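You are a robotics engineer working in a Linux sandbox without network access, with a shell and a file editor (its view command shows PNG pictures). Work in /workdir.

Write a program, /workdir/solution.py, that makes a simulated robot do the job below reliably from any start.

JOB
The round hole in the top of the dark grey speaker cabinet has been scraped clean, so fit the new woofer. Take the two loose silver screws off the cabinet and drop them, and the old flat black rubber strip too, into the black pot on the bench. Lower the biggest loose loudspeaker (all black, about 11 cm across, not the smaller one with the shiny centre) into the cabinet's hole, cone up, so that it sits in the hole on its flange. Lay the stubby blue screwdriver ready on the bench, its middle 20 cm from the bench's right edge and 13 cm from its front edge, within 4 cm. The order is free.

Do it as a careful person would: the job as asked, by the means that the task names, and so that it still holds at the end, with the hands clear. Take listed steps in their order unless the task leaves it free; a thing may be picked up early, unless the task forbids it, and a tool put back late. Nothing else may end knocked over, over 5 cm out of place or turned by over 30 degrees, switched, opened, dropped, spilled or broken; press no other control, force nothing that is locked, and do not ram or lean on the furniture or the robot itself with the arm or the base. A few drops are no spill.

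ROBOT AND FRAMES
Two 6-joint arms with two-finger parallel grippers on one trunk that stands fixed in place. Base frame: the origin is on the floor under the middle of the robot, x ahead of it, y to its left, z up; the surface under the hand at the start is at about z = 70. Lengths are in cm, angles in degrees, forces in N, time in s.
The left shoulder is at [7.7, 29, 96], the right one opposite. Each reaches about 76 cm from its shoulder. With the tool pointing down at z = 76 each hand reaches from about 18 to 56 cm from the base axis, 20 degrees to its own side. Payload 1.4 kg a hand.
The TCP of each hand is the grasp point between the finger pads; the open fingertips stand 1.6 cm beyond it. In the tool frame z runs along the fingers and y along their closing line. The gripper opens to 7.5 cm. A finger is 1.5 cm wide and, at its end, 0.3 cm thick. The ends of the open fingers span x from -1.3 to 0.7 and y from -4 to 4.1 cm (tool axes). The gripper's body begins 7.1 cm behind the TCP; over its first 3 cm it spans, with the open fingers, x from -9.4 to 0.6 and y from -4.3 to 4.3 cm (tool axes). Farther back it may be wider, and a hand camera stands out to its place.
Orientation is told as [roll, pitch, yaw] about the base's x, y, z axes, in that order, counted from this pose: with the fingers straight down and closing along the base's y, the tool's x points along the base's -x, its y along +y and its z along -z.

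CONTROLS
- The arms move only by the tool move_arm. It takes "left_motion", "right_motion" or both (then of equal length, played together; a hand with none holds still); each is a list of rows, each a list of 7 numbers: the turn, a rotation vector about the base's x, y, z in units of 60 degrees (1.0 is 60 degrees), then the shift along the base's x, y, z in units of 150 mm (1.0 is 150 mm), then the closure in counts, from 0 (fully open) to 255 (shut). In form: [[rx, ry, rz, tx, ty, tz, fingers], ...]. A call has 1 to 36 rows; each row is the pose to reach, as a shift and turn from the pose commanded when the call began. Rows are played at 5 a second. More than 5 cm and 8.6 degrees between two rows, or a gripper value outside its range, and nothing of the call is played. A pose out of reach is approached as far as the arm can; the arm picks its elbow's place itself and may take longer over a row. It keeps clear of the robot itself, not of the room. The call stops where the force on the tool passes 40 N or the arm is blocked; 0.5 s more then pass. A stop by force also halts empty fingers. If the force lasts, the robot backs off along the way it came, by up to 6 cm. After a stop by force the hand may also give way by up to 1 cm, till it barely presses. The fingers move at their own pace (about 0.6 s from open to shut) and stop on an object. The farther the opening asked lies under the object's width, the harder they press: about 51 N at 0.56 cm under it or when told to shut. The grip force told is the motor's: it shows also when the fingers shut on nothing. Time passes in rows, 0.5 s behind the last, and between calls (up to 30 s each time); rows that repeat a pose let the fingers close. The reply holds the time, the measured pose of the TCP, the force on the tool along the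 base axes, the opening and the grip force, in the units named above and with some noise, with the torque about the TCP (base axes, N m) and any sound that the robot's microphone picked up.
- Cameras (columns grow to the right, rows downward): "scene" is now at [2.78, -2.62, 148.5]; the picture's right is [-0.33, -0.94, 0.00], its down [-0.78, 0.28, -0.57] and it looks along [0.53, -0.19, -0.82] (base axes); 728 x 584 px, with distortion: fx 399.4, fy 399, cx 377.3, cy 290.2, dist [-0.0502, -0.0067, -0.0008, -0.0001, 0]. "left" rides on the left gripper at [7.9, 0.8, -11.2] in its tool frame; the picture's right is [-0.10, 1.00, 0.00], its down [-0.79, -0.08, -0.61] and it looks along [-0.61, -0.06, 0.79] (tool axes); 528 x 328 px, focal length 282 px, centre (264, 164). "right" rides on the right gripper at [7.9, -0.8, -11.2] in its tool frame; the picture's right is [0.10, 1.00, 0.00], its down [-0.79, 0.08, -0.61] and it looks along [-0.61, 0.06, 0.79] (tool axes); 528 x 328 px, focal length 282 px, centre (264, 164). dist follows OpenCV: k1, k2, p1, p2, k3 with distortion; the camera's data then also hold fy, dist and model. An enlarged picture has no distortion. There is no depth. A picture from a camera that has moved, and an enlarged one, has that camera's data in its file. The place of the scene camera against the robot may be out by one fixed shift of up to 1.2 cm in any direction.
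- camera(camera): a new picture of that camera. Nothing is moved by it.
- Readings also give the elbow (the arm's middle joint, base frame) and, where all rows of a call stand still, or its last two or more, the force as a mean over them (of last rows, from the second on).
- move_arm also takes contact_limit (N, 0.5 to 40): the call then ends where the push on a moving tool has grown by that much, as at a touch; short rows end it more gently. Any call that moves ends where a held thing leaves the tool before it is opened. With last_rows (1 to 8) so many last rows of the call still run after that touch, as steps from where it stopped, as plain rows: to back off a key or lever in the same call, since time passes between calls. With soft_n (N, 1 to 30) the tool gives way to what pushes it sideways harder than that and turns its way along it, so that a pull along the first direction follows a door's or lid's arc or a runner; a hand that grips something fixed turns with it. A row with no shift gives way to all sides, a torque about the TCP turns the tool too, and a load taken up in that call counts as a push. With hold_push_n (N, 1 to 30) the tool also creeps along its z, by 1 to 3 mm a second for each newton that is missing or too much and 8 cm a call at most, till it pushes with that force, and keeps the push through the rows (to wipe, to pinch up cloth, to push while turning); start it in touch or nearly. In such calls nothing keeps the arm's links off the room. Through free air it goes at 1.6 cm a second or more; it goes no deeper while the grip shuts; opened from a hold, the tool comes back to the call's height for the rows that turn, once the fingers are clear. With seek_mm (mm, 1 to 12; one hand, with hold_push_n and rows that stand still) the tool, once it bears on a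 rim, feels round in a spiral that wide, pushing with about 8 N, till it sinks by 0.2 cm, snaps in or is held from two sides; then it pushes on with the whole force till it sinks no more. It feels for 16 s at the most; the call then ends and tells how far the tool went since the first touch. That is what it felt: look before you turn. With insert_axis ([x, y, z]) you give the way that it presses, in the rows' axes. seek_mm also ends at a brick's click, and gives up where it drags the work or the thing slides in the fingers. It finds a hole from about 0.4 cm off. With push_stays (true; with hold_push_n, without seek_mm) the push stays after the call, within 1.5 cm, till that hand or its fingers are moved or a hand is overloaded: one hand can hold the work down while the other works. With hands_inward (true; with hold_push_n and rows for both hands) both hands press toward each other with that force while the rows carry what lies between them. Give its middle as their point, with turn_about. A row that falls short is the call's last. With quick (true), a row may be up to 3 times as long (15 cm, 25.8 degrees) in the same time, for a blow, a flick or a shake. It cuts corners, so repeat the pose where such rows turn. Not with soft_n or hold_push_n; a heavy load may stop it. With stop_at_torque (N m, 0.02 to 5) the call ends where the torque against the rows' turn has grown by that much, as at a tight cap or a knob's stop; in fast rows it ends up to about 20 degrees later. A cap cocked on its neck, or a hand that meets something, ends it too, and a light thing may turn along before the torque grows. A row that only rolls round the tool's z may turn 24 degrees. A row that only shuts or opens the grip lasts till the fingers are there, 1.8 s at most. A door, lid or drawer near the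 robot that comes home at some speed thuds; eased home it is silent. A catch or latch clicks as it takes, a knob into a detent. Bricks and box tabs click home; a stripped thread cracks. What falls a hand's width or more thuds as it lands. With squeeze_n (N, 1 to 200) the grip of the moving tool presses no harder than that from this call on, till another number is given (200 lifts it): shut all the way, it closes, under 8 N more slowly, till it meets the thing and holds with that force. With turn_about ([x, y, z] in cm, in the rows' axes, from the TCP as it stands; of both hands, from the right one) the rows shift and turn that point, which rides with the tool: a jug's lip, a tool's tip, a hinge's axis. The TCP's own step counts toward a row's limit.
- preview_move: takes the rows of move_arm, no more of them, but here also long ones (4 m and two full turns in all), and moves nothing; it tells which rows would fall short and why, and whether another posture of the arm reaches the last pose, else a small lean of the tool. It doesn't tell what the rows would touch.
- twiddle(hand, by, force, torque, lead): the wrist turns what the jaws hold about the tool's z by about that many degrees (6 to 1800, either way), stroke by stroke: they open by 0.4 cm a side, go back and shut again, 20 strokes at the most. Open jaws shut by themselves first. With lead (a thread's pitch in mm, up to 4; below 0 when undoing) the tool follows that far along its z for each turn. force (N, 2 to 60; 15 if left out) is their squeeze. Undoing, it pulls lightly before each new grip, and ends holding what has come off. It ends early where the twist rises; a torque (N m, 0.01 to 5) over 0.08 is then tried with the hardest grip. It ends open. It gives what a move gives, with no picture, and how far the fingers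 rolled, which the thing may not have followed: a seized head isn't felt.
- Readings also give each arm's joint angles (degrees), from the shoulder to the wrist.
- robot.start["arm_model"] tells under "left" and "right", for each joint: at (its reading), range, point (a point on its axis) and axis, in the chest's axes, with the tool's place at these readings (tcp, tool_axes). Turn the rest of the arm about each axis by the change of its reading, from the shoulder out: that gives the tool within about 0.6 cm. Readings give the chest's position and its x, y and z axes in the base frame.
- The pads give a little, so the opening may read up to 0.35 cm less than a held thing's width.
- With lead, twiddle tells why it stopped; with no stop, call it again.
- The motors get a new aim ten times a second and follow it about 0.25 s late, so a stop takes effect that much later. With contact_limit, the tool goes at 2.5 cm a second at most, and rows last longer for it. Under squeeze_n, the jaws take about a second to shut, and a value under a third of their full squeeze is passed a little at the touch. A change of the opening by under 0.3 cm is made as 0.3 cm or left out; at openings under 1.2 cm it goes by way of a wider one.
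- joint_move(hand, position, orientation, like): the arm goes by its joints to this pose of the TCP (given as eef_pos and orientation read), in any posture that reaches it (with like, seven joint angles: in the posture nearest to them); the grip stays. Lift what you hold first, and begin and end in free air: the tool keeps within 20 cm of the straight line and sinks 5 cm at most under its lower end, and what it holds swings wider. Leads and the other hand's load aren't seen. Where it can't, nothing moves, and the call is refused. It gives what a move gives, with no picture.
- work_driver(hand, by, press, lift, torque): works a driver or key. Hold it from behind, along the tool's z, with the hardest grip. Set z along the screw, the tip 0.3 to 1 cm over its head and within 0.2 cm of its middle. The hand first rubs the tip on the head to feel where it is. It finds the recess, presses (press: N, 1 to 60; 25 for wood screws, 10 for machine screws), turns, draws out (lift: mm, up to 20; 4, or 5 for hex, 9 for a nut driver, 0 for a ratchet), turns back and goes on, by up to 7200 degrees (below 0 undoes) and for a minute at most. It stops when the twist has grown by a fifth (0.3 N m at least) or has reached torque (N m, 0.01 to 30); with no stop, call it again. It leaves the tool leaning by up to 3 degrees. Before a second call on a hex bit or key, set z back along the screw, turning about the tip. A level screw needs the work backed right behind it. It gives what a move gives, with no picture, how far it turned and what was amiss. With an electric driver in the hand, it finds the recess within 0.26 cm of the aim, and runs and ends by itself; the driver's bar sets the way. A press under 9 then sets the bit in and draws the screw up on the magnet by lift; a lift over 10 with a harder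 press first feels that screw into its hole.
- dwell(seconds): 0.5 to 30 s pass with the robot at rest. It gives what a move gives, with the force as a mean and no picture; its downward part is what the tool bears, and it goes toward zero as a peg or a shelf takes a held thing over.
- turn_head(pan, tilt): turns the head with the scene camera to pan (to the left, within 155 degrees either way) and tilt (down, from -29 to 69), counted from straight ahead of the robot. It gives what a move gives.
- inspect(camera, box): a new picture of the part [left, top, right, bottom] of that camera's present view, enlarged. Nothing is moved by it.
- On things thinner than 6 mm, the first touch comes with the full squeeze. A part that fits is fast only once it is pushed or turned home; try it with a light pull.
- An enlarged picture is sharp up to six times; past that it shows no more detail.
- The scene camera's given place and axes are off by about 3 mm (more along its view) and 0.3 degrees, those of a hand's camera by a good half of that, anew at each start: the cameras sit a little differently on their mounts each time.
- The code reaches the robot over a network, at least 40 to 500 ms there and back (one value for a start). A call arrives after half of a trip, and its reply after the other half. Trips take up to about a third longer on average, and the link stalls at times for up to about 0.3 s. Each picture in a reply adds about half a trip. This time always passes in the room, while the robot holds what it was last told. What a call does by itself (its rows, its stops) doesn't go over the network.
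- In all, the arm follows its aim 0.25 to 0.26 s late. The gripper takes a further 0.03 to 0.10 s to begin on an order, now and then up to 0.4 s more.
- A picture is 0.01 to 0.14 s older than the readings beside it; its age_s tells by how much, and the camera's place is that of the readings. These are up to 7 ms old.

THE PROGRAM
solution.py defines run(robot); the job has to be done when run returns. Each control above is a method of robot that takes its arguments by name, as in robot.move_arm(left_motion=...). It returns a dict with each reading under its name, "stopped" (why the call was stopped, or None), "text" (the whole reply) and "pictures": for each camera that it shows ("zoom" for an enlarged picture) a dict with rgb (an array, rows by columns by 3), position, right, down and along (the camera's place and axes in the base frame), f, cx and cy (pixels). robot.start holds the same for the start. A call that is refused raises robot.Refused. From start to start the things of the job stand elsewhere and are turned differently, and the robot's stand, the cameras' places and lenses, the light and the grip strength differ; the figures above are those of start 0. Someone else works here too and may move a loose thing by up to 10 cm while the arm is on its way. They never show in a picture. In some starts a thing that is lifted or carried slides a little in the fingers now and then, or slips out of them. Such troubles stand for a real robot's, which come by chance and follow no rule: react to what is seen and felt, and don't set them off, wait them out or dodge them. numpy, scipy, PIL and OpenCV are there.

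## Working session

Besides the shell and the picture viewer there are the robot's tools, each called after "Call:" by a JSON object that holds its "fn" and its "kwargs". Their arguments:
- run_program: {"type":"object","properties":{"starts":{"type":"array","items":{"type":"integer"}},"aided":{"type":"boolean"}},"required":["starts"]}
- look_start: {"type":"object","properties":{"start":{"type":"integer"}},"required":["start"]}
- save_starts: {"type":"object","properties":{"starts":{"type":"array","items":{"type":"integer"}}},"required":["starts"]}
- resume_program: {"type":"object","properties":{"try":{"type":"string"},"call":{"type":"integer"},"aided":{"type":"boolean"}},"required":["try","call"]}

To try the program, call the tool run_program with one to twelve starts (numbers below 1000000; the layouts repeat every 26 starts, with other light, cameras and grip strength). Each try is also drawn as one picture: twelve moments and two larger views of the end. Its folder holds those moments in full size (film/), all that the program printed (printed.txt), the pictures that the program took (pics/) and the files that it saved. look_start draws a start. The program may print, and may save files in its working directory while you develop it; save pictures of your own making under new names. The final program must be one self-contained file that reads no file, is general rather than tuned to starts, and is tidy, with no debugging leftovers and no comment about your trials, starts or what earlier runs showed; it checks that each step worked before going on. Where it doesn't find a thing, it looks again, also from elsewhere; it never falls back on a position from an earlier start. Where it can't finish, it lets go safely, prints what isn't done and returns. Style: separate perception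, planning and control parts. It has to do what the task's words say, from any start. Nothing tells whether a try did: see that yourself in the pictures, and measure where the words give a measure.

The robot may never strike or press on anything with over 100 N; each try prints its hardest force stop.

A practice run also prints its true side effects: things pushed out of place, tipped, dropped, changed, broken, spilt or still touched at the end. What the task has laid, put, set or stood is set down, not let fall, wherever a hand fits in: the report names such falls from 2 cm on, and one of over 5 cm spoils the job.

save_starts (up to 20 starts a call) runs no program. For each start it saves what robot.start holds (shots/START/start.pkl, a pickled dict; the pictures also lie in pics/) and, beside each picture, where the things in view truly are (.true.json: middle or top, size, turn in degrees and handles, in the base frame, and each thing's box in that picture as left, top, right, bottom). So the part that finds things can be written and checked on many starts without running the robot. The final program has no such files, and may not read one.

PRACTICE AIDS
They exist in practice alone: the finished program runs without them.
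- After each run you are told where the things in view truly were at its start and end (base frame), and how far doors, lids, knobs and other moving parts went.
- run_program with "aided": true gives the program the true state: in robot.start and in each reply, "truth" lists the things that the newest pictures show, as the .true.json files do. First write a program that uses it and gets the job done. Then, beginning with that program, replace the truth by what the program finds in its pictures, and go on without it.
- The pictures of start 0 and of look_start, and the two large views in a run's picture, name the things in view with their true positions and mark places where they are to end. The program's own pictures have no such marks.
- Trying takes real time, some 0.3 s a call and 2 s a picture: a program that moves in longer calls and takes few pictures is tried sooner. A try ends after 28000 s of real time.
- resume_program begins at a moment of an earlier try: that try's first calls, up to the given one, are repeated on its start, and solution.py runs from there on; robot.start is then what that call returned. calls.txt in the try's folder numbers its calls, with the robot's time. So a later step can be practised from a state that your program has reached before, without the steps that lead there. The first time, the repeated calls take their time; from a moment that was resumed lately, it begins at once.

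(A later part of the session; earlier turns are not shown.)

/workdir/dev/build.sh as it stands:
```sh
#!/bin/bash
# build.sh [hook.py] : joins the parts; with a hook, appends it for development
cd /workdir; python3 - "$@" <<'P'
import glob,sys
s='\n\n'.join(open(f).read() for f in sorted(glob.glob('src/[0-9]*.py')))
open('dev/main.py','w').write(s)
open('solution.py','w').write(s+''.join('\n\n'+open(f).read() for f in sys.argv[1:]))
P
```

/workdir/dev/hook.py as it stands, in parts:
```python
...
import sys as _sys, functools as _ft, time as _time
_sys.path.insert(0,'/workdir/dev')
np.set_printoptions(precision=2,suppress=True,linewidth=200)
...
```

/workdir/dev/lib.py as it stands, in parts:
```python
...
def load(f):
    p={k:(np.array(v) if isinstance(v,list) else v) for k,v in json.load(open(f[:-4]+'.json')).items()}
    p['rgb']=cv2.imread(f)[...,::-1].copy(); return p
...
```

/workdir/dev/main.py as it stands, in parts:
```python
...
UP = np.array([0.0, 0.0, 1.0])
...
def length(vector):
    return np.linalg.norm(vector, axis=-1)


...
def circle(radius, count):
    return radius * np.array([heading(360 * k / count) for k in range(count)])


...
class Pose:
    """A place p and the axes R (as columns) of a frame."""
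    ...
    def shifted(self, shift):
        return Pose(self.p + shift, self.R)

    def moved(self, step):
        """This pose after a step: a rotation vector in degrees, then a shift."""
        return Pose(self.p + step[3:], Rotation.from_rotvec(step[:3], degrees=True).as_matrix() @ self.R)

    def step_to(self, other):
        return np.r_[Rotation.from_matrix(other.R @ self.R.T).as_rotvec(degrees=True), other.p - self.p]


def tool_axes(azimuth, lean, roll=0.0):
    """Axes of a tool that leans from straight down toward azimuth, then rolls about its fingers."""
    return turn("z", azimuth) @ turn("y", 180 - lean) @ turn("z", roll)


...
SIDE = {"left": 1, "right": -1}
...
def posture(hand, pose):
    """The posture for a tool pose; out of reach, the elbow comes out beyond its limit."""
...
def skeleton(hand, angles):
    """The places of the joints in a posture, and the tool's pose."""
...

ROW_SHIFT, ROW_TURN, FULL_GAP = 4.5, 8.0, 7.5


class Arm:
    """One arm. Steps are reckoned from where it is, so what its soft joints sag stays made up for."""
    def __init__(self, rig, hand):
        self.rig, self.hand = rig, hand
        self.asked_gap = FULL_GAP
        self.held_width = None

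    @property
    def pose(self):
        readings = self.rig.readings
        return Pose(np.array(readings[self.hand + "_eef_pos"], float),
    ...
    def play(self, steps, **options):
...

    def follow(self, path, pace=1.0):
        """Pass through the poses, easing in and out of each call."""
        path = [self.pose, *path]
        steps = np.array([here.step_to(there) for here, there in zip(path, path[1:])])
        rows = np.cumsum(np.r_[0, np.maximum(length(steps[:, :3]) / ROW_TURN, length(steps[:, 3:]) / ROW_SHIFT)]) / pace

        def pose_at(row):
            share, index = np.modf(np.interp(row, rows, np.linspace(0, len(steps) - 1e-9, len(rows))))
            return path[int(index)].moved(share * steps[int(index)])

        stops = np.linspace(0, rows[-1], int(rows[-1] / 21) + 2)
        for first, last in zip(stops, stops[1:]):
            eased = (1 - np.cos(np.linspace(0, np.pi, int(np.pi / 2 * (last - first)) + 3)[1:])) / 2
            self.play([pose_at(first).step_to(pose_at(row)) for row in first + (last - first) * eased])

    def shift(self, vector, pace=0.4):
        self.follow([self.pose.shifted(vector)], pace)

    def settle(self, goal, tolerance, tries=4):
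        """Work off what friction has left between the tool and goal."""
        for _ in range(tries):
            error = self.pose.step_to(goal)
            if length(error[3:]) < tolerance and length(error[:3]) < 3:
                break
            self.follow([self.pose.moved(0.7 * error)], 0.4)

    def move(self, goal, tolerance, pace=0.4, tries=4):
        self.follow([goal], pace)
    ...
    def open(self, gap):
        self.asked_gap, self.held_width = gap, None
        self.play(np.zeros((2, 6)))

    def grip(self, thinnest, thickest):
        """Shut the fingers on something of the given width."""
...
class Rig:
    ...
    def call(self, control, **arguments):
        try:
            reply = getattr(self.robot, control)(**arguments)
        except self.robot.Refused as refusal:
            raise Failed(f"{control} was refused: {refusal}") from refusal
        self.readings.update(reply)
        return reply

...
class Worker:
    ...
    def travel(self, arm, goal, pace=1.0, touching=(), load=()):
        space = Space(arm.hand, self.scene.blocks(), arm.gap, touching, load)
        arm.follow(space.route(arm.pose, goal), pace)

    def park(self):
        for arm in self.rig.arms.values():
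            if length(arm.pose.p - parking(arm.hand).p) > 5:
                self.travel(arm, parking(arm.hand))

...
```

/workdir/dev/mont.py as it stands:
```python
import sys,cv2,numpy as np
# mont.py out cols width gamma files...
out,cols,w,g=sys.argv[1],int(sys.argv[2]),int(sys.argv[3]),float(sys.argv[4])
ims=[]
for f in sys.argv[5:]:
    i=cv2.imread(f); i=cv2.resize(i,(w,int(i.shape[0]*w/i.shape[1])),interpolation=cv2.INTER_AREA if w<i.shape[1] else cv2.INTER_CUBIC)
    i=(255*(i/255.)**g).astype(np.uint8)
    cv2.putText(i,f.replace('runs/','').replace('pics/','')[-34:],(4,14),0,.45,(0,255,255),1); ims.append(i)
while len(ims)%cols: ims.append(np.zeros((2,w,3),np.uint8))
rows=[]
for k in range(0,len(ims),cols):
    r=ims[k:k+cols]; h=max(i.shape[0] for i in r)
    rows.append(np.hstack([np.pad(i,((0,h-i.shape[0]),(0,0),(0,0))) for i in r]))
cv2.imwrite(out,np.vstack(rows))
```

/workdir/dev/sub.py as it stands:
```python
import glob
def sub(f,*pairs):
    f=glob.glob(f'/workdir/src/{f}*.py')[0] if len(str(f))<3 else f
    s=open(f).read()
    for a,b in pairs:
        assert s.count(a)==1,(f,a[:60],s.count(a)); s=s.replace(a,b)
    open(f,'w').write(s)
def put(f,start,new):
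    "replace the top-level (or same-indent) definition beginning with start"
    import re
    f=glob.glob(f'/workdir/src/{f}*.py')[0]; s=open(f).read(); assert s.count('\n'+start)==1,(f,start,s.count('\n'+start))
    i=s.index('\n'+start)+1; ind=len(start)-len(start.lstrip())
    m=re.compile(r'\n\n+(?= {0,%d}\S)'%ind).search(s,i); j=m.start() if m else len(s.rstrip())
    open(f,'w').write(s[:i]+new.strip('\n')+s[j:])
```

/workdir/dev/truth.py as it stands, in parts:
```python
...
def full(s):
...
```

```bash
cd /workdir; cat runs/011_*/printed.txt; cut -c1-170 runs/011_start38/log.txt | sed -n '1,48p;80,130p'; cd runs; python3 ../dev/mont.py ../pics/m.png 4 390 0.7 $(ls 011_start38/pics/*.png | grep -v -e scene -e 000_)
```

```text
## Worker.take_screw
## Worker.survey
   [1] l 17r [-14.52  36.34   2.68] -> [ 15.04  52.12 104.07] az69/22 F [1.2, 1.5, 1.7] gap 7.5 
   [2] r 18r [-15.52 -38.47   2.65] -> [ 15.13 -52.03 104.04] az-68/22 F [1.6, -2.4, 2.6] gap 7.5 
   [3] turn_head 
   [4] camera scene
   fit_ring (. <[50.67 19.9  78.5 ] y0 t0.0> 5.10) -> <[50.65 19.91 78.5 ] y-0 t0.1>
   find_ring (. . 5.10 <[45.  0. 70.] y0 t0.0> 60) -> <[50.65 19.91 78.5 ] y-0 t0.1>
   fit_ring (. <[68.33 -7.92 86.9 ] y0 t0.0> 5.50) -> <[68.35 -7.89 86.9 ] y0 t2.0>
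   find_ring (. . 5.50 <[45.  0. 70.] y0 t0.0> 60) -> <[68.35 -7.89 86.9 ] y0 t2.0>
   bench_yaw (. [50.65 19.91 78.5 ]) -> -0.81
   [5] inspect scene
       TRUE old screw [66.2, -1.8, 87.6] -90.0 0
   fit_ring (. <[68.35 -7.89 86.9 ] y0 t2.0> 5.50) -> <[68.2  -7.97 86.9 ] y0 t1.2>
   find_on_bench (. . [45.  0. 70.] 50 .) -> (<[44.78  0.67 74.8 ] y0 t0.0> <[ 58.6  -47.92  74.8 ] y0 t0.0> <[51.6 20.4 74.8] y0 t0.0> <[ 21.5  -33.87  74.8 ] y0 t0.0> <
   find_on_bench (. . [45.  0. 70.] 50 .) -> (<[33.39 20.75 70.2 ] y129 t0.0> <[ 24.26 -35.85  70.2 ] y3 t0.0> <[24.43 -8.   70.2 ] y90 t0.0> <[ 45.28 -20.91  70.2 ] y0 t
   find_on_bench (. . [45.  0. 70.] 50 .) -> (<[ 46.55 -20.03  71.95] y-173 t0.0> <[24.   -9.85 71.95] y-82 t0.0> <[23.83 -1.65 71.95] y82 t0.0> <[ 26.57 -34.78  71.95] y
   find_screws (. <[70.12 -6.57 86.9 ] y36 t0.0> 10.50 .) -> (S[69.99  0.93 88.2 ]True S[65.49 -1.07 88.2 ]True)
   screws_on_cabinet (. <[68.2  -7.97 86.9 ] y36 t0.0>) -> (S[69.99  0.93 88.2 ]True S[65.49 -1.07 88.2 ]True)
   plan_screw (. S[69.99  0.93 88.2 ]True (S[65.49 -1.07 88.2 ]True)) -> (left az-24/59)
   [6] l 2r [0. 0. 0.] -> [ 15.    52.1  104.05] az68/22 F [0.5, 1.2, 0.5] gap 2.64 
   plan_overlook (. left [69.09 -3.52 87.55] -24.43 28) -> <[58.48  1.3  97.49] y156 t135.0>
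   [7] l 30r [ 43.48 -50.8   -6.56] -> [58.42  1.47 97.85] az-24/45 F [0.7, 1.2, 0.9] gap 2.64 
   [8] camera left
       TRUE old screw [70.7, 0.2, 87.6] -90.0 0
       TRUE old screw [66.2, -1.8, 87.6] -90.0 0
   [9] inspect left
       TRUE old screw [70.7, 0.2, 87.6] -90.0 0
       TRUE old screw [66.2, -1.8, 87.6] -90.0 0
   fit_ring (. <[68.2  -7.97 86.9 ] y36 t0.0> 5.50) -> <[69.02 -8.94 87.15] y36 t1.6>
   [10] l 11r [10.15 -0.46 -5.21] -> [68.41  0.55 92.99] az-24/59 F [-11.1, 3.6, -0.1] gap 2.64 
   [11] l 2r [ 0.12  0.32 -0.25] -> [68.54  0.74 92.9 ] az-24/60 F [-3.2, 1.0, 0.8] gap 2.64 
   [12] inspect left
       TRUE old screw [70.7, 0.2, 87.6] -90.0 0
       TRUE old screw [66.2, -1.8, 87.6] -90.0 0
   sight_screw (. [70.82 -0.01 88.2 ] 1.50) -> [70.96  0.26 88.43]
   [13] l 4r [ 0.34  0.46 -2.33] -> [69.    1.36 90.72] az-25/59 F [-3.5, 0.8, 1.4] gap 2.64 
   [14] l 2r [-0.08 -0.11 -0.1 ] -> [68.98  1.32 90.29] az-25/59 F [-7.7, 3.4, 1.0] gap 2.64 
   [15] l 2r [-0.07 -0.08  0.2 ] -> [68.92  1.27 89.87] az-25/59 F [2.7, -1.8, 1.8] gap 2.64 
   [16] l 2r [-0.03 -0.05  0.49] -> [68.8   1.13 89.57] az-25/58 F [-1.0, 1.1, 0.0] gap 2.64 
   [17] l 2r [0.06 0.05 0.7 ] -> [68.82  1.37 89.75] az-25/59 F [-2.6, 0.7, -0.9] gap 2.64 
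   [18] l 6r [ 1.62 -0.88 -0.91] -> [70.68  0.39 90.7 ] az-24/61 F [-6.4, 3.9, 0.4] gap 2.64 
   [19] l 3r [-0.17  0.07 -1.3 ] -> [70.63  0.53 89.54] az-25/60 F [-2.6, 1.0, 1.6] gap 2.64 
   [20] l 2r [-0.13 -0.03 -0.49] -> [70.5   0.44 88.5 ] az-24/59 F [5.2, -2.6, -1.1] gap 2.64 
   [21] l 2r [-0.04  0.04  0.24] -> [70.43  0.51 88.78] az-24/59 F [4.0, -1.2, 0.2] gap 2.64 
   [22] inspect left
       TRUE old screw [70.7, 0.2, 87.6] -90.0 0
       TRUE old screw [66.2, -1.8, 87.6] -90.0 0
       TRUE old screw [53.9, 19.0, 70.6] 100.0 80
       TRUE old screw [66.2, -1.8, 87.6] -90.0 0
   fit_ring (. <[68.34 -7.89 86.9 ] y0 t2.0> 5.50) -> <[68.2  -7.97 86.9 ] y0 t1.2>
   find_on_bench (. . [45.  0. 70.] 50 .) -> (<[44.74  0.65 74.8 ] y0 t0.0> <[51.52 20.39 74.8 ] y0 t0.0> <[ 58.55 -47.91  74.8 ] y0 t0.0> <[ 21.49 -33.92  74.8 ] y0 t0.0
   find_on_bench (. . [45.  0. 70.] 50 .) -> (<[33.38 20.75 70.2 ] y129 t0.0> <[ 24.28 -35.83  70.2 ] y3 t0.0> <[24.43 -8.03 70.2 ] y90 t0.0> <[24.73 -3.72 70.2 ] y88 t0.
   find_on_bench (. . [45.  0. 70.] 50 .) -> (<[ 46.51 -19.99  71.95] y-172 t0.0> <[24.03 -9.65 71.95] y-80 t0.0> <[ 26.79 -34.89  71.95] y-179 t0.0>)
   find_screws (. <[70.12 -6.57 86.9 ] y36 t0.0> 10.50 .) -> (S[65.49 -1.06 88.2 ]True)
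   screws_on_cabinet (. <[68.2  -7.97 86.9 ] y36 t0.0>) -> (S[65.49 -1.06 88.2 ]True)
   plan_screw (. S[65.49 -1.06 88.2 ]True ()) -> (left az-28/50)
   [38] l 2r [0. 0. 0.] -> [ 15.29  51.77 104.9 ] az68/23 F [0.3, -1.0, -0.3] gap 2.66 
   plan_overlook (. left [66.84 -4.52 87.55] -27.57 28) -> <[57.31  0.46 98.47] y152 t140.0>
   [39] l 30r [ 42.02 -51.31  -6.43] -> [57.28  0.65 98.99] az-28/40 F [-1.3, 1.1, -0.2] gap 2.66 
   [40] inspect left
       TRUE old screw [53.9, 19.0, 70.6] 100.0 80
       TRUE old screw [66.2, -1.8, 87.6] -90.0 0
   fit_ring (. <[68.2  -7.97 86.9 ] y36 t0.0> 5.50) -> <[68.91 -8.92 87.21] y36 t1.2>
   [41] l 10r [ 7.38 -1.83 -5.84] -> [64.42 -1.61 93.21] az-28/50 F [-11.5, 5.9, -1.1] gap 2.66 
   [42] l 2r [ 0.17  0.3  -0.04] -> [64.57 -1.37 93.23] az-27/50 F [-7.4, 3.5, -0.5] gap 2.66 
   [43] inspect left
       TRUE old screw [53.9, 19.0, 70.6] 100.0 80
       TRUE old screw [66.2, -1.8, 87.6] -90.0 0
   sight_screw (. [66.21 -1.99 88.38] 1.50) -> [66.39 -1.66 88.53]
   [44] l 3r [ 0.21  0.55 -2.21] -> [64.7  -0.71 89.7 ] az-28/49 F [10.6, -6.2, 0.8] gap 2.66 
   [45] l 2r [ 0.05 -0.08  0.93] -> [64.89 -0.8  90.49] az-28/50 F [6.3, -3.3, -0.5] gap 2.66 
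   [46] l 2r [-0.08 -0.01  0.37] -> [64.8  -0.77 90.5 ] az-28/50 F [7.5, -4.3, -0.8] gap 2.66 
   [47] l 2r [-0.02 -0.03  0.37] -> [64.69 -0.81 91.04] az-28/50 F [-4.5, 1.2, -1.9] gap 2.66 
   [48] l 7r [ 1.44 -0.72 -2.  ] -> [66.31 -1.57 90.84] az-28/52 F [-3.3, 2.2, 0.4] gap 2.66 
   [49] l 3r [-0.12  0.03 -1.26] -> [66.   -1.46 89.29] az-28/50 F [-6.3, 2.6, 1.3] gap 2.66 
   [50] l 2r [ 0.09 -0.05 -0.18] -> [66.08 -1.42 89.37] az-27/50 F [-3.5, 1.5, 0.3] gap 2.66 
   [51] l 2r [ 0.04 -0.08 -0.23] -> [66.14 -1.51 89.36] az-27/50 F [-2.6, 2.0, 1.0] gap 2.66 
   [52] l 2r [-0.   -0.01 -0.23] -> [66.12 -1.45 88.55] az-27/50 F [4.1, -1.4, -2.7] gap 2.66 
   [53] inspect left
       TRUE old screw [53.9, 19.0, 70.6] 100.0 80
       TRUE old screw [66.2, -1.8, 87.6] -90.0 0
   [54] l 3r [0. 0. 0.] -> [66.16 -1.67 88.59] az-28/50 F [-1.7, -0.1, 0.5] gap 0.54 
   [55] inspect left
       TRUE old screw [53.9, 19.0, 70.6] 100.0 80
       TRUE old screw [66.1, -1.8, 87.6] -101.0 2
   [56] l 7r [-2.04  1.06  5.93] -> [64.08 -0.58 93.31] az-28/49 F [6.7, -4.0, -0.4] gap 0.54 
## Worker.drop_in_pot
   [57] l 12r [-17.14  21.32  -6.42] -> [46.77 20.68 87.45] az-12/30 F [2.4, -2.4, -1.0] gap 0.54 
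   [58] camera left
       TRUE old screw [53.9, 19.0, 70.6] 100.0 80
       TRUE old screw [46.5, 20.6, 86.8] -84.0 20
   fit_ring (. <[50.65 19.9  78.5 ] y-0 t0.0> 5.10) -> <[51.19 19.13 78.45] y-0 t1.4>
   [59] l 6r [ 3.64 -1.37 -3.61] -> [50.23 19.67 84.37] az-13/30 F [-4.8, 1.1, -0.1] gap 0.54 
   [60] l 2r [ 0.13 -0.25 -0.37] -> [50.36 19.55 84.03] az-13/30 F [-4.5, 1.7, 0.5] gap 0.54 
   [61] l 7r [ 0.05 -0.24 -6.19] -> [51.01 19.26 78.26] az-13/31 F [0.6, 0.7, 1.8] gap 0.54 
   [62] l 2r [-0.42  0.04 -0.3 ] -> [50.66 19.4  77.95] az-12/31 F [-3.4, 0.3, 2.5] gap 0.54 
   [63] camera left
       TRUE old screw [50.6, 19.5, 77.2] -83.0 19
```

View /workdir/pics/m.png

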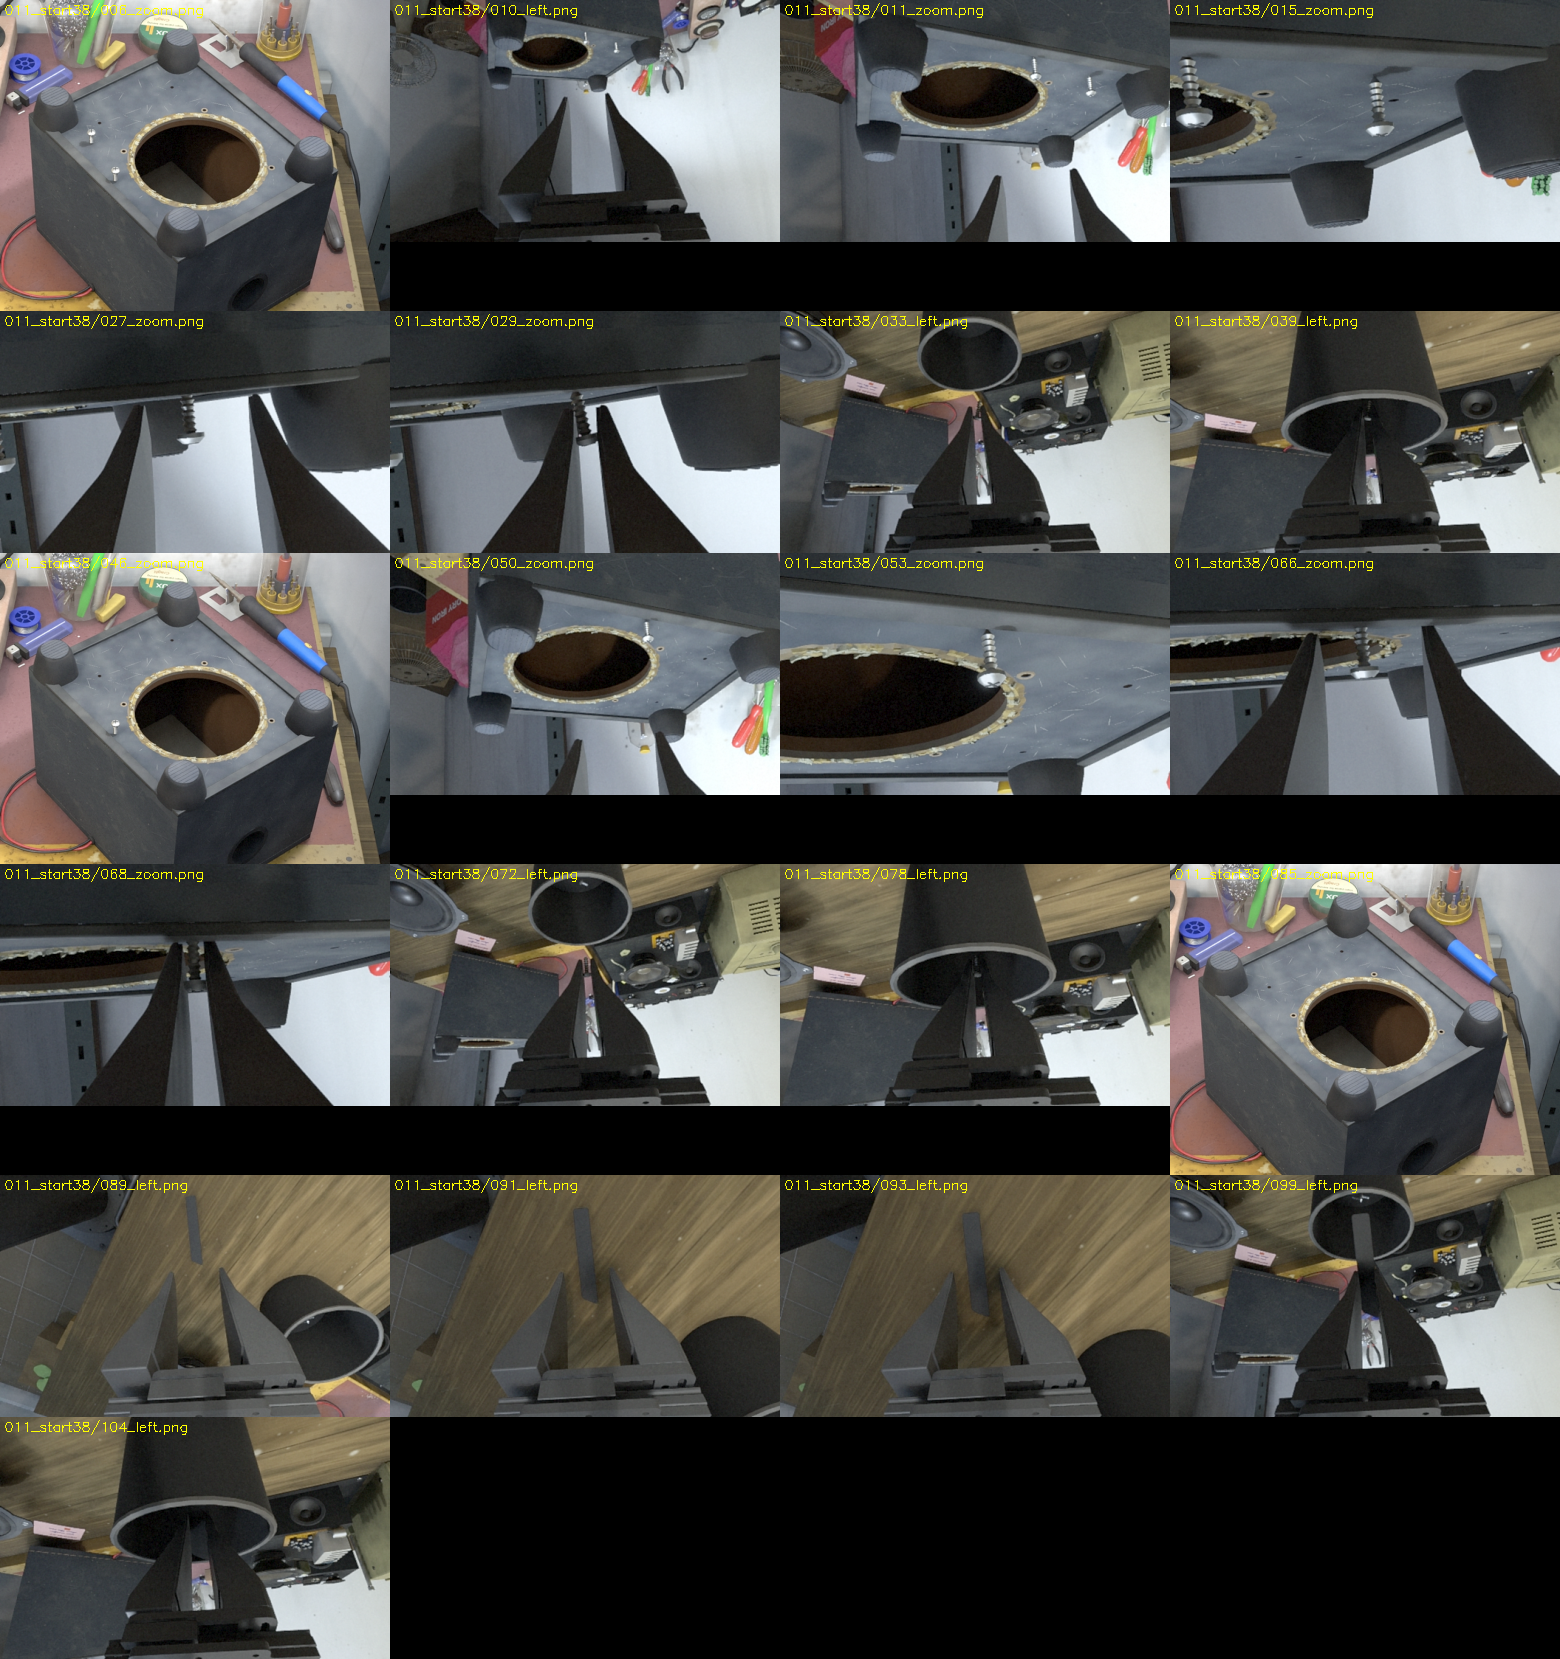

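```bash
cd /workdir; grep -n -A22 "take_strip" runs/011_start40/log.txt | tail -0; grep "\] l" runs/011_start40/log.txt | tail -16 | cut -c1-150; cat > /tmp/r.py <<'P'
def run(robot):
    import pickle
    w=Worker(robot); rng=np.random.default_rng(1); D=[]
    aim={h:w.rig.arms[h].pose for h in SIDE}; play=Arm.play
    def p2(self,steps,**o):
        play(self,steps,**o); aim[self.hand]=aim[self.hand].moved(steps[-1])
        D.append((self.hand,posture(self.hand,aim[self.hand]),posture(self.hand,self.pose),w.rig.readings[self.hand+'_joint angles']))
    Arm.play=p2
    w.park()
    for h,s in SIDE.items():
        a=w.rig.arms[h]
        for P in (Pose(np.array([58,s*12,101.]),tool_axes(-20*s,55)),Pose(np.array([38,s*12,88.]),tool_axes(20*s,10))):
            w.travel(a,P); q0=posture(h,P); q=q0.copy()
            for k in range(22):
                q=q+rng.normal(0,1,6)*rng.choice([.5,1.5])-.15*(q-q0)
                st=aim[h].step_to(skeleton(h,q)[1]); n=int(length(st[3:])/.8)+2
                a.play([st*(1-np.cos(np.pi*(i+1)/n))/2 for i in range(n)])
        try: a.grip(0,1)
        except Failed as e: print(e)
        print(a.gap); a.held_width=None
        for k in range(4): a.shift(UP*.1); print(a.gap,end=' ')
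        w.park()
    pickle.dump(D,open('fr.pkl','wb'))
P
bash dev/build.sh /tmp/r.py
```

```text
   [61] l 9r [0. 0. 9.] -> [46.14 23.67 86.46] az-8/29 F [1.1, 0.4, -2.1] gap 2.05 
   [62] l 19r [-31.14  28.33  17.54] -> [ 15.54  51.79 104.36] az68/22 F [0.6, 1.2, -0.7] gap 2.05 
   [65] l 2r [0. 0. 0.] -> [ 15.49  51.76 104.42] az68/22 F [1.2, 1.0, -1.6] gap 3.24 
   [66] l 18r [ 21.68 -13.32  -8.75] -> [36.65 38.55 96.08] az35/9 F [0.4, 0.5, -0.5] gap 3.24 
   [67] l 18r [ -1.42 -31.15 -13.18] -> [35.44  7.47 83.1 ] az82/9 F [-4.9, 5.5, 0.8] gap 3.24 
   [69] l 10r [ 0.07 -0.85 -9.35] -> [35.6   6.51 73.93] az77/10 F [-1.3, 2.0, 2.8] gap 3.24 
   [71] l 12r [0. 0. 0.] -> [35.83  6.47 72.04] az74/10 F [-0.1, -0.6, 5.5] gap 3.24  hold_push_n
   [73] l 3r [0. 0. 0.] -> [36.11  6.44 72.03] az71/10 F [0.4, -0.7, 4.6] gap 1.15 
   [74] l 7r [0. 0. 6.] -> [35.39  7.34 76.37] az81/11 F [-0.5, 0.1, -2.8] gap 1.15 
   [75] l 22r [ 8.38 17.1  10.52] -> [44.02 23.9  87.19] az-7/30 F [3.4, -1.1, -0.5] gap 1.15 
   [77] l 5r [ 2.46 -0.36 -2.57] -> [46.37 23.64 85.12] az-8/31 F [-1.6, -0.3, 0.5] gap 1.15 
   [78] l 2r [ 0.08 -0.07 -0.35] -> [46.51 23.57 84.72] az-8/30 F [-4.9, 0.7, -0.5] gap 1.15 
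   [79] l 7r [-0.03 -0.03 -6.1 ] -> [46.66 23.53 79.06] az-8/31 F [-1.3, -0.4, 2.3] gap 1.15 
   [81] l 2r [0. 0. 0.] -> [46.65 23.55 79.05] az-8/31 F [0.1, -0.8, 1.9] gap 2.66 
   [82] l 9r [0. 0. 9.] -> [46.26 23.61 86.75] az-9/29 F [-2.2, 0.8, -2.2] gap 2.66 
   [83] l 19r [-31.26  28.39  17.25] -> [ 15.47  52.2  104.48] az68/22 F [0.4, 0.3, -1.1] gap 2.66 
```

Call:
{"fn": "run_program", "kwargs": {"starts": [38,40,36], "aided": true}}

```text
start 38: the program ran to its end; ended at 176 s after 106 calls; force stops 0; side effects: none; picture: runs/012_start38/film.png
truly, at the start (base frame, cm): black rubber strip middle [33.9, 19.9, 70.1], turned 128.0 degrees; new four-inch woofer middle [45.3, 0.0, 72.4], turned 92.0 degrees; round woofer hole top [68.8, -8.7, 82.3], turned -54.0 degrees; stubby screwdriver middle [46.7, -21.1, 71.6], turned -169.0 degrees; repair bench top top [61.5, 34.8, 70.0], turned -90.0 degrees; low black pot middle [51.0, 19.1, 74.3], turned 17.0 degrees; iron socket switch middle [27.2, -10.0, 61.1], turned to -12.0 degrees (shut -12.0, open 12.0); pink repair ticket middle [59.0, -3.8, 70.1], its own corners [[60.1, -0.2, 70.0], [55.3, -3.8, 70.0], [57.9, -7.4, 70.0], [62.7, -3.9, 70.0]], 100% lying open; right bench drawer middle [42.5, 18.0, 59.7], slid to 0.0 (shut 0.0, open 28.0)
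truly, at the end (base frame, cm): black rubber strip middle [33.9, 19.9, 70.1], turned 128.0 degrees; new four-inch woofer middle [45.3, 0.0, 72.4], turned 92.0 degrees; round woofer hole top [68.8, -8.7, 82.3], turned -54.0 degrees; stubby screwdriver middle [46.7, -21.1, 71.6], turned -169.0 degrees; repair bench top top [61.5, 34.8, 70.0], turned -90.0 degrees
truly, parts that move: iron socket switch turns from -12 (shut) to 12 (open) degrees: -12 at the start, -12 to -12 on the way, -12 at the end; right bench drawer slides from 0 (shut) to 280 (open) mm: 0 at the start, 0 to 0 on the way, 0 at the end; radio volume knob turns from 0 (shut) to 270 (open) degrees: 0 at the start, 0 to 0 on the way, 0 at the end
0.0
0.0 0.0 0.0 0.0 0.0
0.0 0.0 0.0 0.0

start 40: the program ran to its end; ended at 181 s after 106 calls; force stops 0; side effects: none; picture: runs/012_start40/film.png
truly, at the start (base frame, cm): black rubber strip middle [35.2, 8.6, 70.1], turned 80.0 degrees; black pot top [46.7, 23.4, 70.4], turned 87.0 degrees; new four-inch woofer middle [26.8, -14.6, 72.4], turned -9.0 degrees; round woofer hole top [63.8, -8.7, 82.3], turned -54.0 degrees; stubby screwdriver middle [43.2, -20.1, 71.6], turned -72.0 degrees; low black pot middle [46.7, 23.4, 74.3], turned 87.0 degrees; terminal tag middle [61.4, 21.8, 75.1], turned -40.0 degrees; pink repair ticket middle [54.0, -3.8, 70.1], its own corners [[55.1, -0.2, 70.0], [50.3, -3.8, 70.0], [52.9, -7.4, 70.0], [57.7, -3.9, 70.0]], 100% lying open; amplifier board middle [60.6, 29.7, 76.6], turned -90.0 degrees; right bench drawer middle [37.5, 18.0, 59.7], slid to 0.0 (shut 0.0, open 28.0); subwoofer cabinet middle [65.7, -7.3, 80.8], turned -54.0 degrees; three-inch woofer middle [64.9,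 24.4, 76.7], turned -78.0 degrees; radio volume knob middle [59.1, 41.0, 80.6], turned to 0.0 degrees (shut 0.0, open 270.0)
truly, at the end (base frame, cm): black rubber strip middle [35.2, 8.6, 70.1], turned 80.0 degrees; black pot top [46.7, 23.4, 70.4], turned 87.0 degrees; new four-inch woofer middle [26.8, -14.6, 72.4], turned -9.0 degrees; round woofer hole top [63.8, -8.7, 82.3], turned -54.0 degrees; stubby screwdriver middle [43.2, -20.1, 71.6], turned -72.0 degrees; repair bench top top [56.5, 34.8, 70.0], turned -90.0 degrees
truly, parts that move: right bench drawer slides from 0 (shut) to 280 (open) mm: 0 at the start, 0 to 0 on the way, 0 at the end; radio volume knob turns from 0 (shut) to 270 (open) degrees: 0 at the start, 0 to 0 on the way, 0 at the end; work lamp switch turns from -12 (shut) to 12 (open) degrees: 12 at the start, 12 to 12 on the way, 12 at the end
0.0
0.0 0.0 0.0 0.0 0.0
0.0 0.0 0.0 0.0

start 36: the program ran to its end; ended at 160 s after 106 calls; force stops 0; side effects: none; picture: runs/012_start36/film.png
truly, at the start (base frame, cm): black rubber strip middle [41.8, 10.2, 70.1], turned -11.0 degrees; new four-inch woofer middle [43.6, -3.3, 72.4], turned 57.0 degrees; round woofer hole top [68.8, -8.7, 82.3], turned -54.0 degrees; stubby screwdriver middle [47.8, -19.7, 71.6], turned 109.0 degrees; low black pot middle [50.4, 23.3, 74.3], turned 105.0 degrees; iron socket switch middle [27.2, -10.0, 61.1], turned to -12.0 degrees (shut -12.0, open 12.0); right bench drawer middle [42.5, 18.0, 59.7], slid to 0.0 (shut 0.0, open 28.0); pink repair ticket middle [59.0, -3.8, 70.1], its own corners [[60.1, -0.2, 70.0], [55.3, -3.8, 70.0], [57.9, -7.4, 70.0], [62.7, -3.9, 70.0]], 100% lying open
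truly, at the end (base frame, cm): black rubber strip middle [41.8, 10.2, 70.1], turned -11.0 degrees; new four-inch woofer middle [43.6, -3.3, 72.4], turned 57.0 degrees; round woofer hole top [68.8, -8.7, 82.3], turned -54.0 degrees; stubby screwdriver middle [47.8, -19.7, 71.6], turned 109.0 degrees; repair bench top top [61.5, 34.8, 70.0], turned -90.0 degrees
truly, parts that move: iron socket switch turns from -12 (shut) to 12 (open) degrees: -12 at the start, -12 to -12 on the way, -12 at the end; right bench drawer slides from 0 (shut) to 280 (open) mm: 0 at the start, 0 to 0 on the way, 0 at the end; radio volume knob turns from 0 (shut) to 270 (open) degrees: 0 at the start, 0 to 0 on the way, 0 at the end; radio tuning knob turns from 0 (shut) to 270 (open) degrees: 0 at the start, 0 to 0 on the way, 0 at the end; radio tone knob turns from 0 (shut) to 270 (open) degrees: 0 at the start, 0 to 0 on the way, 0 at the end
0.0
0.0 0.0 0.0 0.0 0.0
0.0 0.0 0.0 0.0
```

```bash
cd /workdir; cat runs/012_*/printed.txt; cat > /tmp/t.py <<'P'
import pickle,glob,numpy as np,cv2
np.set_printoptions(precision=2,suppress=True,linewidth=170)
img=np.full((6*170,6*260,3),255,np.uint8); row=0
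for f in sorted(glob.glob('/workdir/runs/012_*/fr.pkl')):
    D=pickle.load(open(f,'rb'))
    for h in('left','right'):
        A=np.array([d[1] for d in D if d[0]==h]); M=np.array([d[2] for d in D if d[0]==h])
        for j in range(6):
            o=np.array([j*260+130,row*170+85]); cv2.line(img,(o[0]-125,o[1]),(o[0]+125,o[1]),(200,200,200)); cv2.line(img,(o[0],o[1]-80),(o[0],o[1]+80),(200,200,200))
            for g in(-2,-1,1,2): cv2.line(img,(o[0]-5,o[1]+g*35),(o[0]+5,o[1]+g*35),(150,150,150))
            for k in range(1,len(A)):
                x=np.clip(M[k,j]-M[k-1,j],-3,3); y=np.clip(A[k,j]-M[k,j],-2.4,2.4)
                cv2.circle(img,(int(o[0]+40*x),int(o[1]-35*y)),2,(255,0,0) if k<25 else (0,0,255),-1)
        row+=1
cv2.imwrite('/workdir/pics/m.png',img)
P
python3 /tmp/t.py
```

```text
0.0
0.0 0.0 0.0 0.0 0.0
0.0 0.0 0.0 0.0 0.0
0.0 0.0 0.0 0.0 0.0
0.0 0.0 0.0 0.0 0.0
0.0 0.0 0.0 0.0 0.0
0.0 0.0 0.0 0.0 
```

View /workdir/pics/m.png

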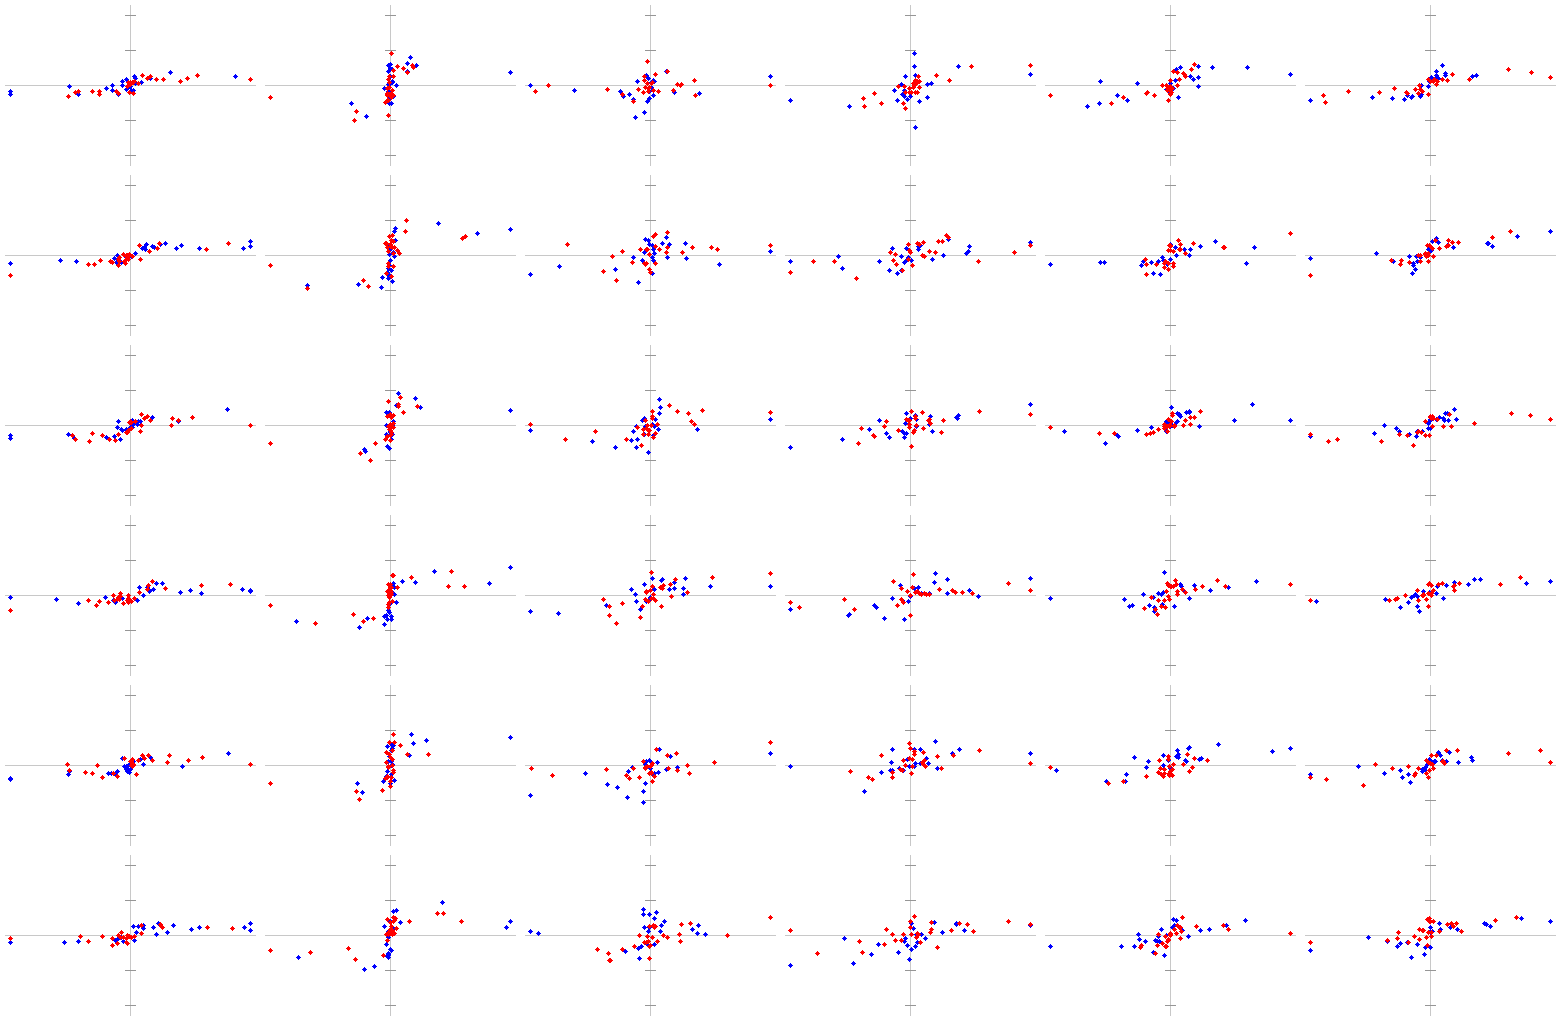

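```bash
cd /workdir; cat > /tmp/t.py <<'P'
import pickle,glob,numpy as np
np.set_printoptions(precision=2,suppress=True,linewidth=170)
for i,f in enumerate(sorted(glob.glob('/workdir/runs/012_*/fr.pkl'))):
    D=pickle.load(open(f,'rb'))
    for h in('left','right'):
        A=np.array([d[1] for d in D if d[0]==h]); M=np.array([d[2] for d in D if d[0]==h]); J=np.array([d[3] for d in D if d[0]==h])
        if i==0 and h=='left':
            for k in range(2,12): print('dA',A[k]-A[k-1],'dM',M[k]-M[k-1],'A-M',A[k]-M[k])
        dM=np.diff(M,axis=0); E=(A-M)[1:]; o=[]
        for j in range(6):
            m=abs(dM[:,j])>.35; X=np.c_[np.sign(dM[m,j]),np.ones(m.sum())]; c=np.linalg.lstsq(X,E[m,j],rcond=None)[0]; o.append([*c,(E[m,j]-X@c).std()])
        print(h,'band',np.array(o)[:,0],'off',np.array(o)[:,1],'res',np.array(o)[:,2])
P
python3 /tmp/t.py
```

```text
dA [ 0.2   0.87 -0.76  0.21  0.67  0.15] dM [ 0.08  0.66 -0.5   0.24  0.27  0.16] A-M [-0.16  0.56 -0.28 -0.46  0.5   0.26]
dA [ 0.85  0.49  0.42  0.14  0.75 -1.14] dM [ 0.51  0.43 -0.04  0.    0.71 -0.57] A-M [ 0.18  0.62  0.18 -0.32  0.53 -0.31]
dA [-0.4  -0.86  0.81  0.14 -0.62 -1.04] dM [-0.19 -0.14  1.23 -0.2  -0.02 -0.94] A-M [-0.03 -0.09 -0.25  0.02 -0.07 -0.4 ]
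dA [-0.09 -0.14  0.44  0.56 -1.44 -0.65] dM [-0.06  0.1  -0.08  0.53 -1.06 -0.65] A-M [-0.06 -0.33  0.27  0.04 -0.45 -0.4 ]
dA [-0.17 -0.2  -0.17  0.08  1.19 -0.17] dM [-0.09 -0.01  0.04  0.08  0.51 -0.24] A-M [-0.13 -0.52  0.07  0.05  0.23 -0.33]
dA [ 3.01  1.02  0.75 -0.81 -2.52  0.67] dM [ 2.63  0.05  0.42 -0.31 -1.77  0.19] A-M [ 0.25  0.45  0.4  -0.46 -0.52  0.15]
dA [-0.34 -1.95 -1.39 -0.03 -1.09  0.17] dM [-0.03 -0.6  -0.66 -0.07 -1.3   0.15] A-M [-0.06 -0.9  -0.33 -0.42 -0.31  0.17]
dA [-0.4  -0.57  0.74  1.42  0.97 -0.94] dM [-0.44 -0.96  0.62  0.11  0.71 -0.43] A-M [-0.02 -0.52 -0.22  0.89 -0.05 -0.34]
dA [-0.03  0.02  0.18 -0.66  0.8   0.42] dM [ 0.    0.03  0.03  0.16  0.59 -0.01] A-M [-0.05 -0.52 -0.08  0.07  0.17  0.09]
dA [-0.55  0.3  -0.15 -0.52 -0.33  0.47] dM [-0.44 -0.03  0.08 -0.13 -0.01  0.16] A-M [-0.16 -0.2  -0.31 -0.32 -0.15  0.4 ]
left band [0.2  0.61 0.15 0.33 0.32 0.29] off [ 0.01 -0.1  -0.13 -0.1   0.01 -0.01] res [0.08 0.18 0.23 0.24 0.19 0.1 ]
right band [0.24 0.73 0.21 0.2  0.25 0.31] off [ 0.   -0.03 -0.03 -0.01 -0.06  0.07] res [0.1  0.2  0.25 0.22 0.18 0.16]
left band [0.26 0.64 0.28 0.2  0.23 0.26] off [-0.09 -0.08 -0.04 -0.04  0.   -0.05] res [0.09 0.16 0.2  0.22 0.15 0.14]
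right band [0.19 0.58 0.3  0.24 0.23 0.23] off [ 0.01 -0.1  -0.03 -0.07 -0.02  0.1 ] res [0.1  0.19 0.23 0.22 0.14 0.1 ]
left band [0.2  0.63 0.23 0.18 0.23 0.24] off [-0.03 -0.09 -0.14  0.02  0.01 -0.01] res [0.12 0.21 0.27 0.26 0.23 0.16]
right band [0.18 0.58 0.28 0.24 0.23 0.26] off [ 0.03 -0.07 -0.1  -0.06 -0.05  0.05] res [0.08 0.21 0.24 0.25 0.14 0.14]
```

```bash
cd /workdir; python3 - <<'P'
import sys; sys.path.insert(0,'/workdir/dev')
from sub import *
sub(4,("ROW_SHIFT, ROW_TURN, FULL_GAP = 4.5, 8.0, 7.5\n",'''ROW_SHIFT, ROW_TURN, FULL_GAP = 3.6, 7.0, 7.5
FRICTION_LAG = np.array([0.21, 0.62, 0.25, 0.23, 0.25, 0.27])    # by how much each joint trails its aim
'''),('''        self.held_width = None

    @property
    def pose''','''        self.held_width = None
        self.lag = np.zeros(6)

    @property
    def pose'''))
put(4,'    def follow','''
    def follow(self, path, pace=1.0):
        """Pass through the poses, easing in and out of each call."""
        path = [self.pose, *path]
        steps = np.array([here.step_to(there) for here, there in zip(path, path[1:])])
        rows = np.cumsum(np.r_[0, np.maximum(length(steps[:, :3]) / ROW_TURN, length(steps[:, 3:]) / ROW_SHIFT)]) / pace

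        def pose_at(row):
            share, index = np.modf(np.interp(row, rows, np.linspace(0, len(steps) - 1e-9, len(rows))))
            return path[int(index)].moved(share * steps[int(index)])

        stops = np.linspace(0, rows[-1], int(rows[-1] / 21) + 2)
        for first, last in zip(stops, stops[1:]):
            eased = (1 - np.cos(np.linspace(0, np.pi, int(np.pi / 2 * (last - first)) + 4))) / 2
            self.lead([pose_at(row) for row in first + (last - first) * eased])

    def lead(self, poses):
        """One call from the first pose through the others, each joint aimed ahead by its friction."""
        postures = [posture(self.hand, pose) for pose in poses]
        lags = [self.lag]
        for change in np.diff(postures, axis=0):
            lags.append((lags[-1] + (2 * change).clip(-0.6, 0.6)).clip(-FRICTION_LAG, FRICTION_LAG))
        start, *aims = (skeleton(self.hand, angles + lag - self.lag)[1] for angles, lag in zip(postures, lags))
        expected = posture(self.hand, self.pose) + postures[-1] - postures[0]
        self.play([start.step_to(aim) for aim in aims])
        self.lag = (lags[-1] + expected - posture(self.hand, self.pose)).clip(-FRICTION_LAG, FRICTION_LAG)
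''')
P
cat > /tmp/r.py <<'P'
def run(robot):
    w=Worker(robot); rng=np.random.default_rng(1)
    w.park()
    for h,s in SIDE.items():
        a=w.rig.arms[h]
        for P in (Pose(np.array([66,s*4,97.]),tool_axes(-20*s,62)),Pose(np.array([38,s*12,88.]),tool_axes(20*s,10))):
            w.travel(a,P); E=[]
            for k in range(8):
                G=P.shifted(rng.uniform(-1.5,1.5,3)); a.follow([G],.3); e=[length(a.pose.p-G.p)]
                for i in range(3): a.settle(G,.12,1); e.append(length(a.pose.p-G.p))
                E.append(e)
            print(np.mean(E,0).round(2),np.max(E,0).round(2))
        w.park()
P
bash dev/build.sh /tmp/r.py
```

```text
(no output)
```

Call:
{"fn": "run_program", "kwargs": {"starts": [38], "aided": true}}

```text
start 38: the program ran to its end; ended at 182 s after 90 calls; force stops 0; side effects: none; picture: runs/013_start38/film.png
truly, at the start (base frame, cm): black rubber strip middle [33.9, 19.9, 70.1], turned 128.0 degrees; new four-inch woofer middle [45.3, 0.0, 72.4], turned 92.0 degrees; round woofer hole top [68.8, -8.7, 82.3], turned -54.0 degrees; stubby screwdriver middle [46.7, -21.1, 71.6], turned -169.0 degrees; repair bench top top [61.5, 34.8, 70.0], turned -90.0 degrees; low black pot middle [51.0, 19.1, 74.3], turned 17.0 degrees; iron socket switch middle [27.2, -10.0, 61.1], turned to -12.0 degrees (shut -12.0, open 12.0); pink repair ticket middle [59.0, -3.8, 70.1], its own corners [[60.1, -0.2, 70.0], [55.3, -3.8, 70.0], [57.9, -7.4, 70.0], [62.7, -3.9, 70.0]], 100% lying open; right bench drawer middle [42.5, 18.0, 59.7], slid to 0.0 (shut 0.0, open 28.0)
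truly, at the end (base frame, cm): black rubber strip middle [33.9, 19.9, 70.1], turned 128.0 degrees; new four-inch woofer middle [45.3, 0.0, 72.4], turned 92.0 degrees; round woofer hole top [68.8, -8.7, 82.3], turned -54.0 degrees; stubby screwdriver middle [46.7, -21.1, 71.6], turned -169.0 degrees; repair bench top top [61.5, 34.8, 70.0], turned -90.0 degrees
truly, parts that move: iron socket switch turns from -12 (shut) to 12 (open) degrees: -12 at the start, -12 to -12 on the way, -12 at the end; right bench drawer slides from 0 (shut) to 280 (open) mm: 0 at the start, 0 to 0 on the way, 0 at the end; radio tuning knob turns from 0 (shut) to 270 (open) degrees: 0 at the start, 0 to 0 on the way, 0 at the end; radio tone knob turns from 0 (shut) to 270 (open) degrees: 0 at the start, 0 to 0 on the way, 0 at the end; radio volume knob turns from 0 (shut) to 270 (open) degrees: 0 at the start, 0 to 0 on the way, 0 at the end; radio mode slider slides from 0 (shut) to 12 (open) mm: 0 at the start, 0 to 0 on the way, 0 at the end
[0.39 0.2  0.16 0.11] [0.63 0.35 0.47 0.2 ]
[0.23 0.12 0.1  0.1 ] [0.57 0.24 0.14 0.17]
[0.57 0.21 0.11 0.12] [0.87 0.33 0.18 0.28]
[0.25 0.13 0.11 0.1 ] [0.47 0.29 0.21 0.16]
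```

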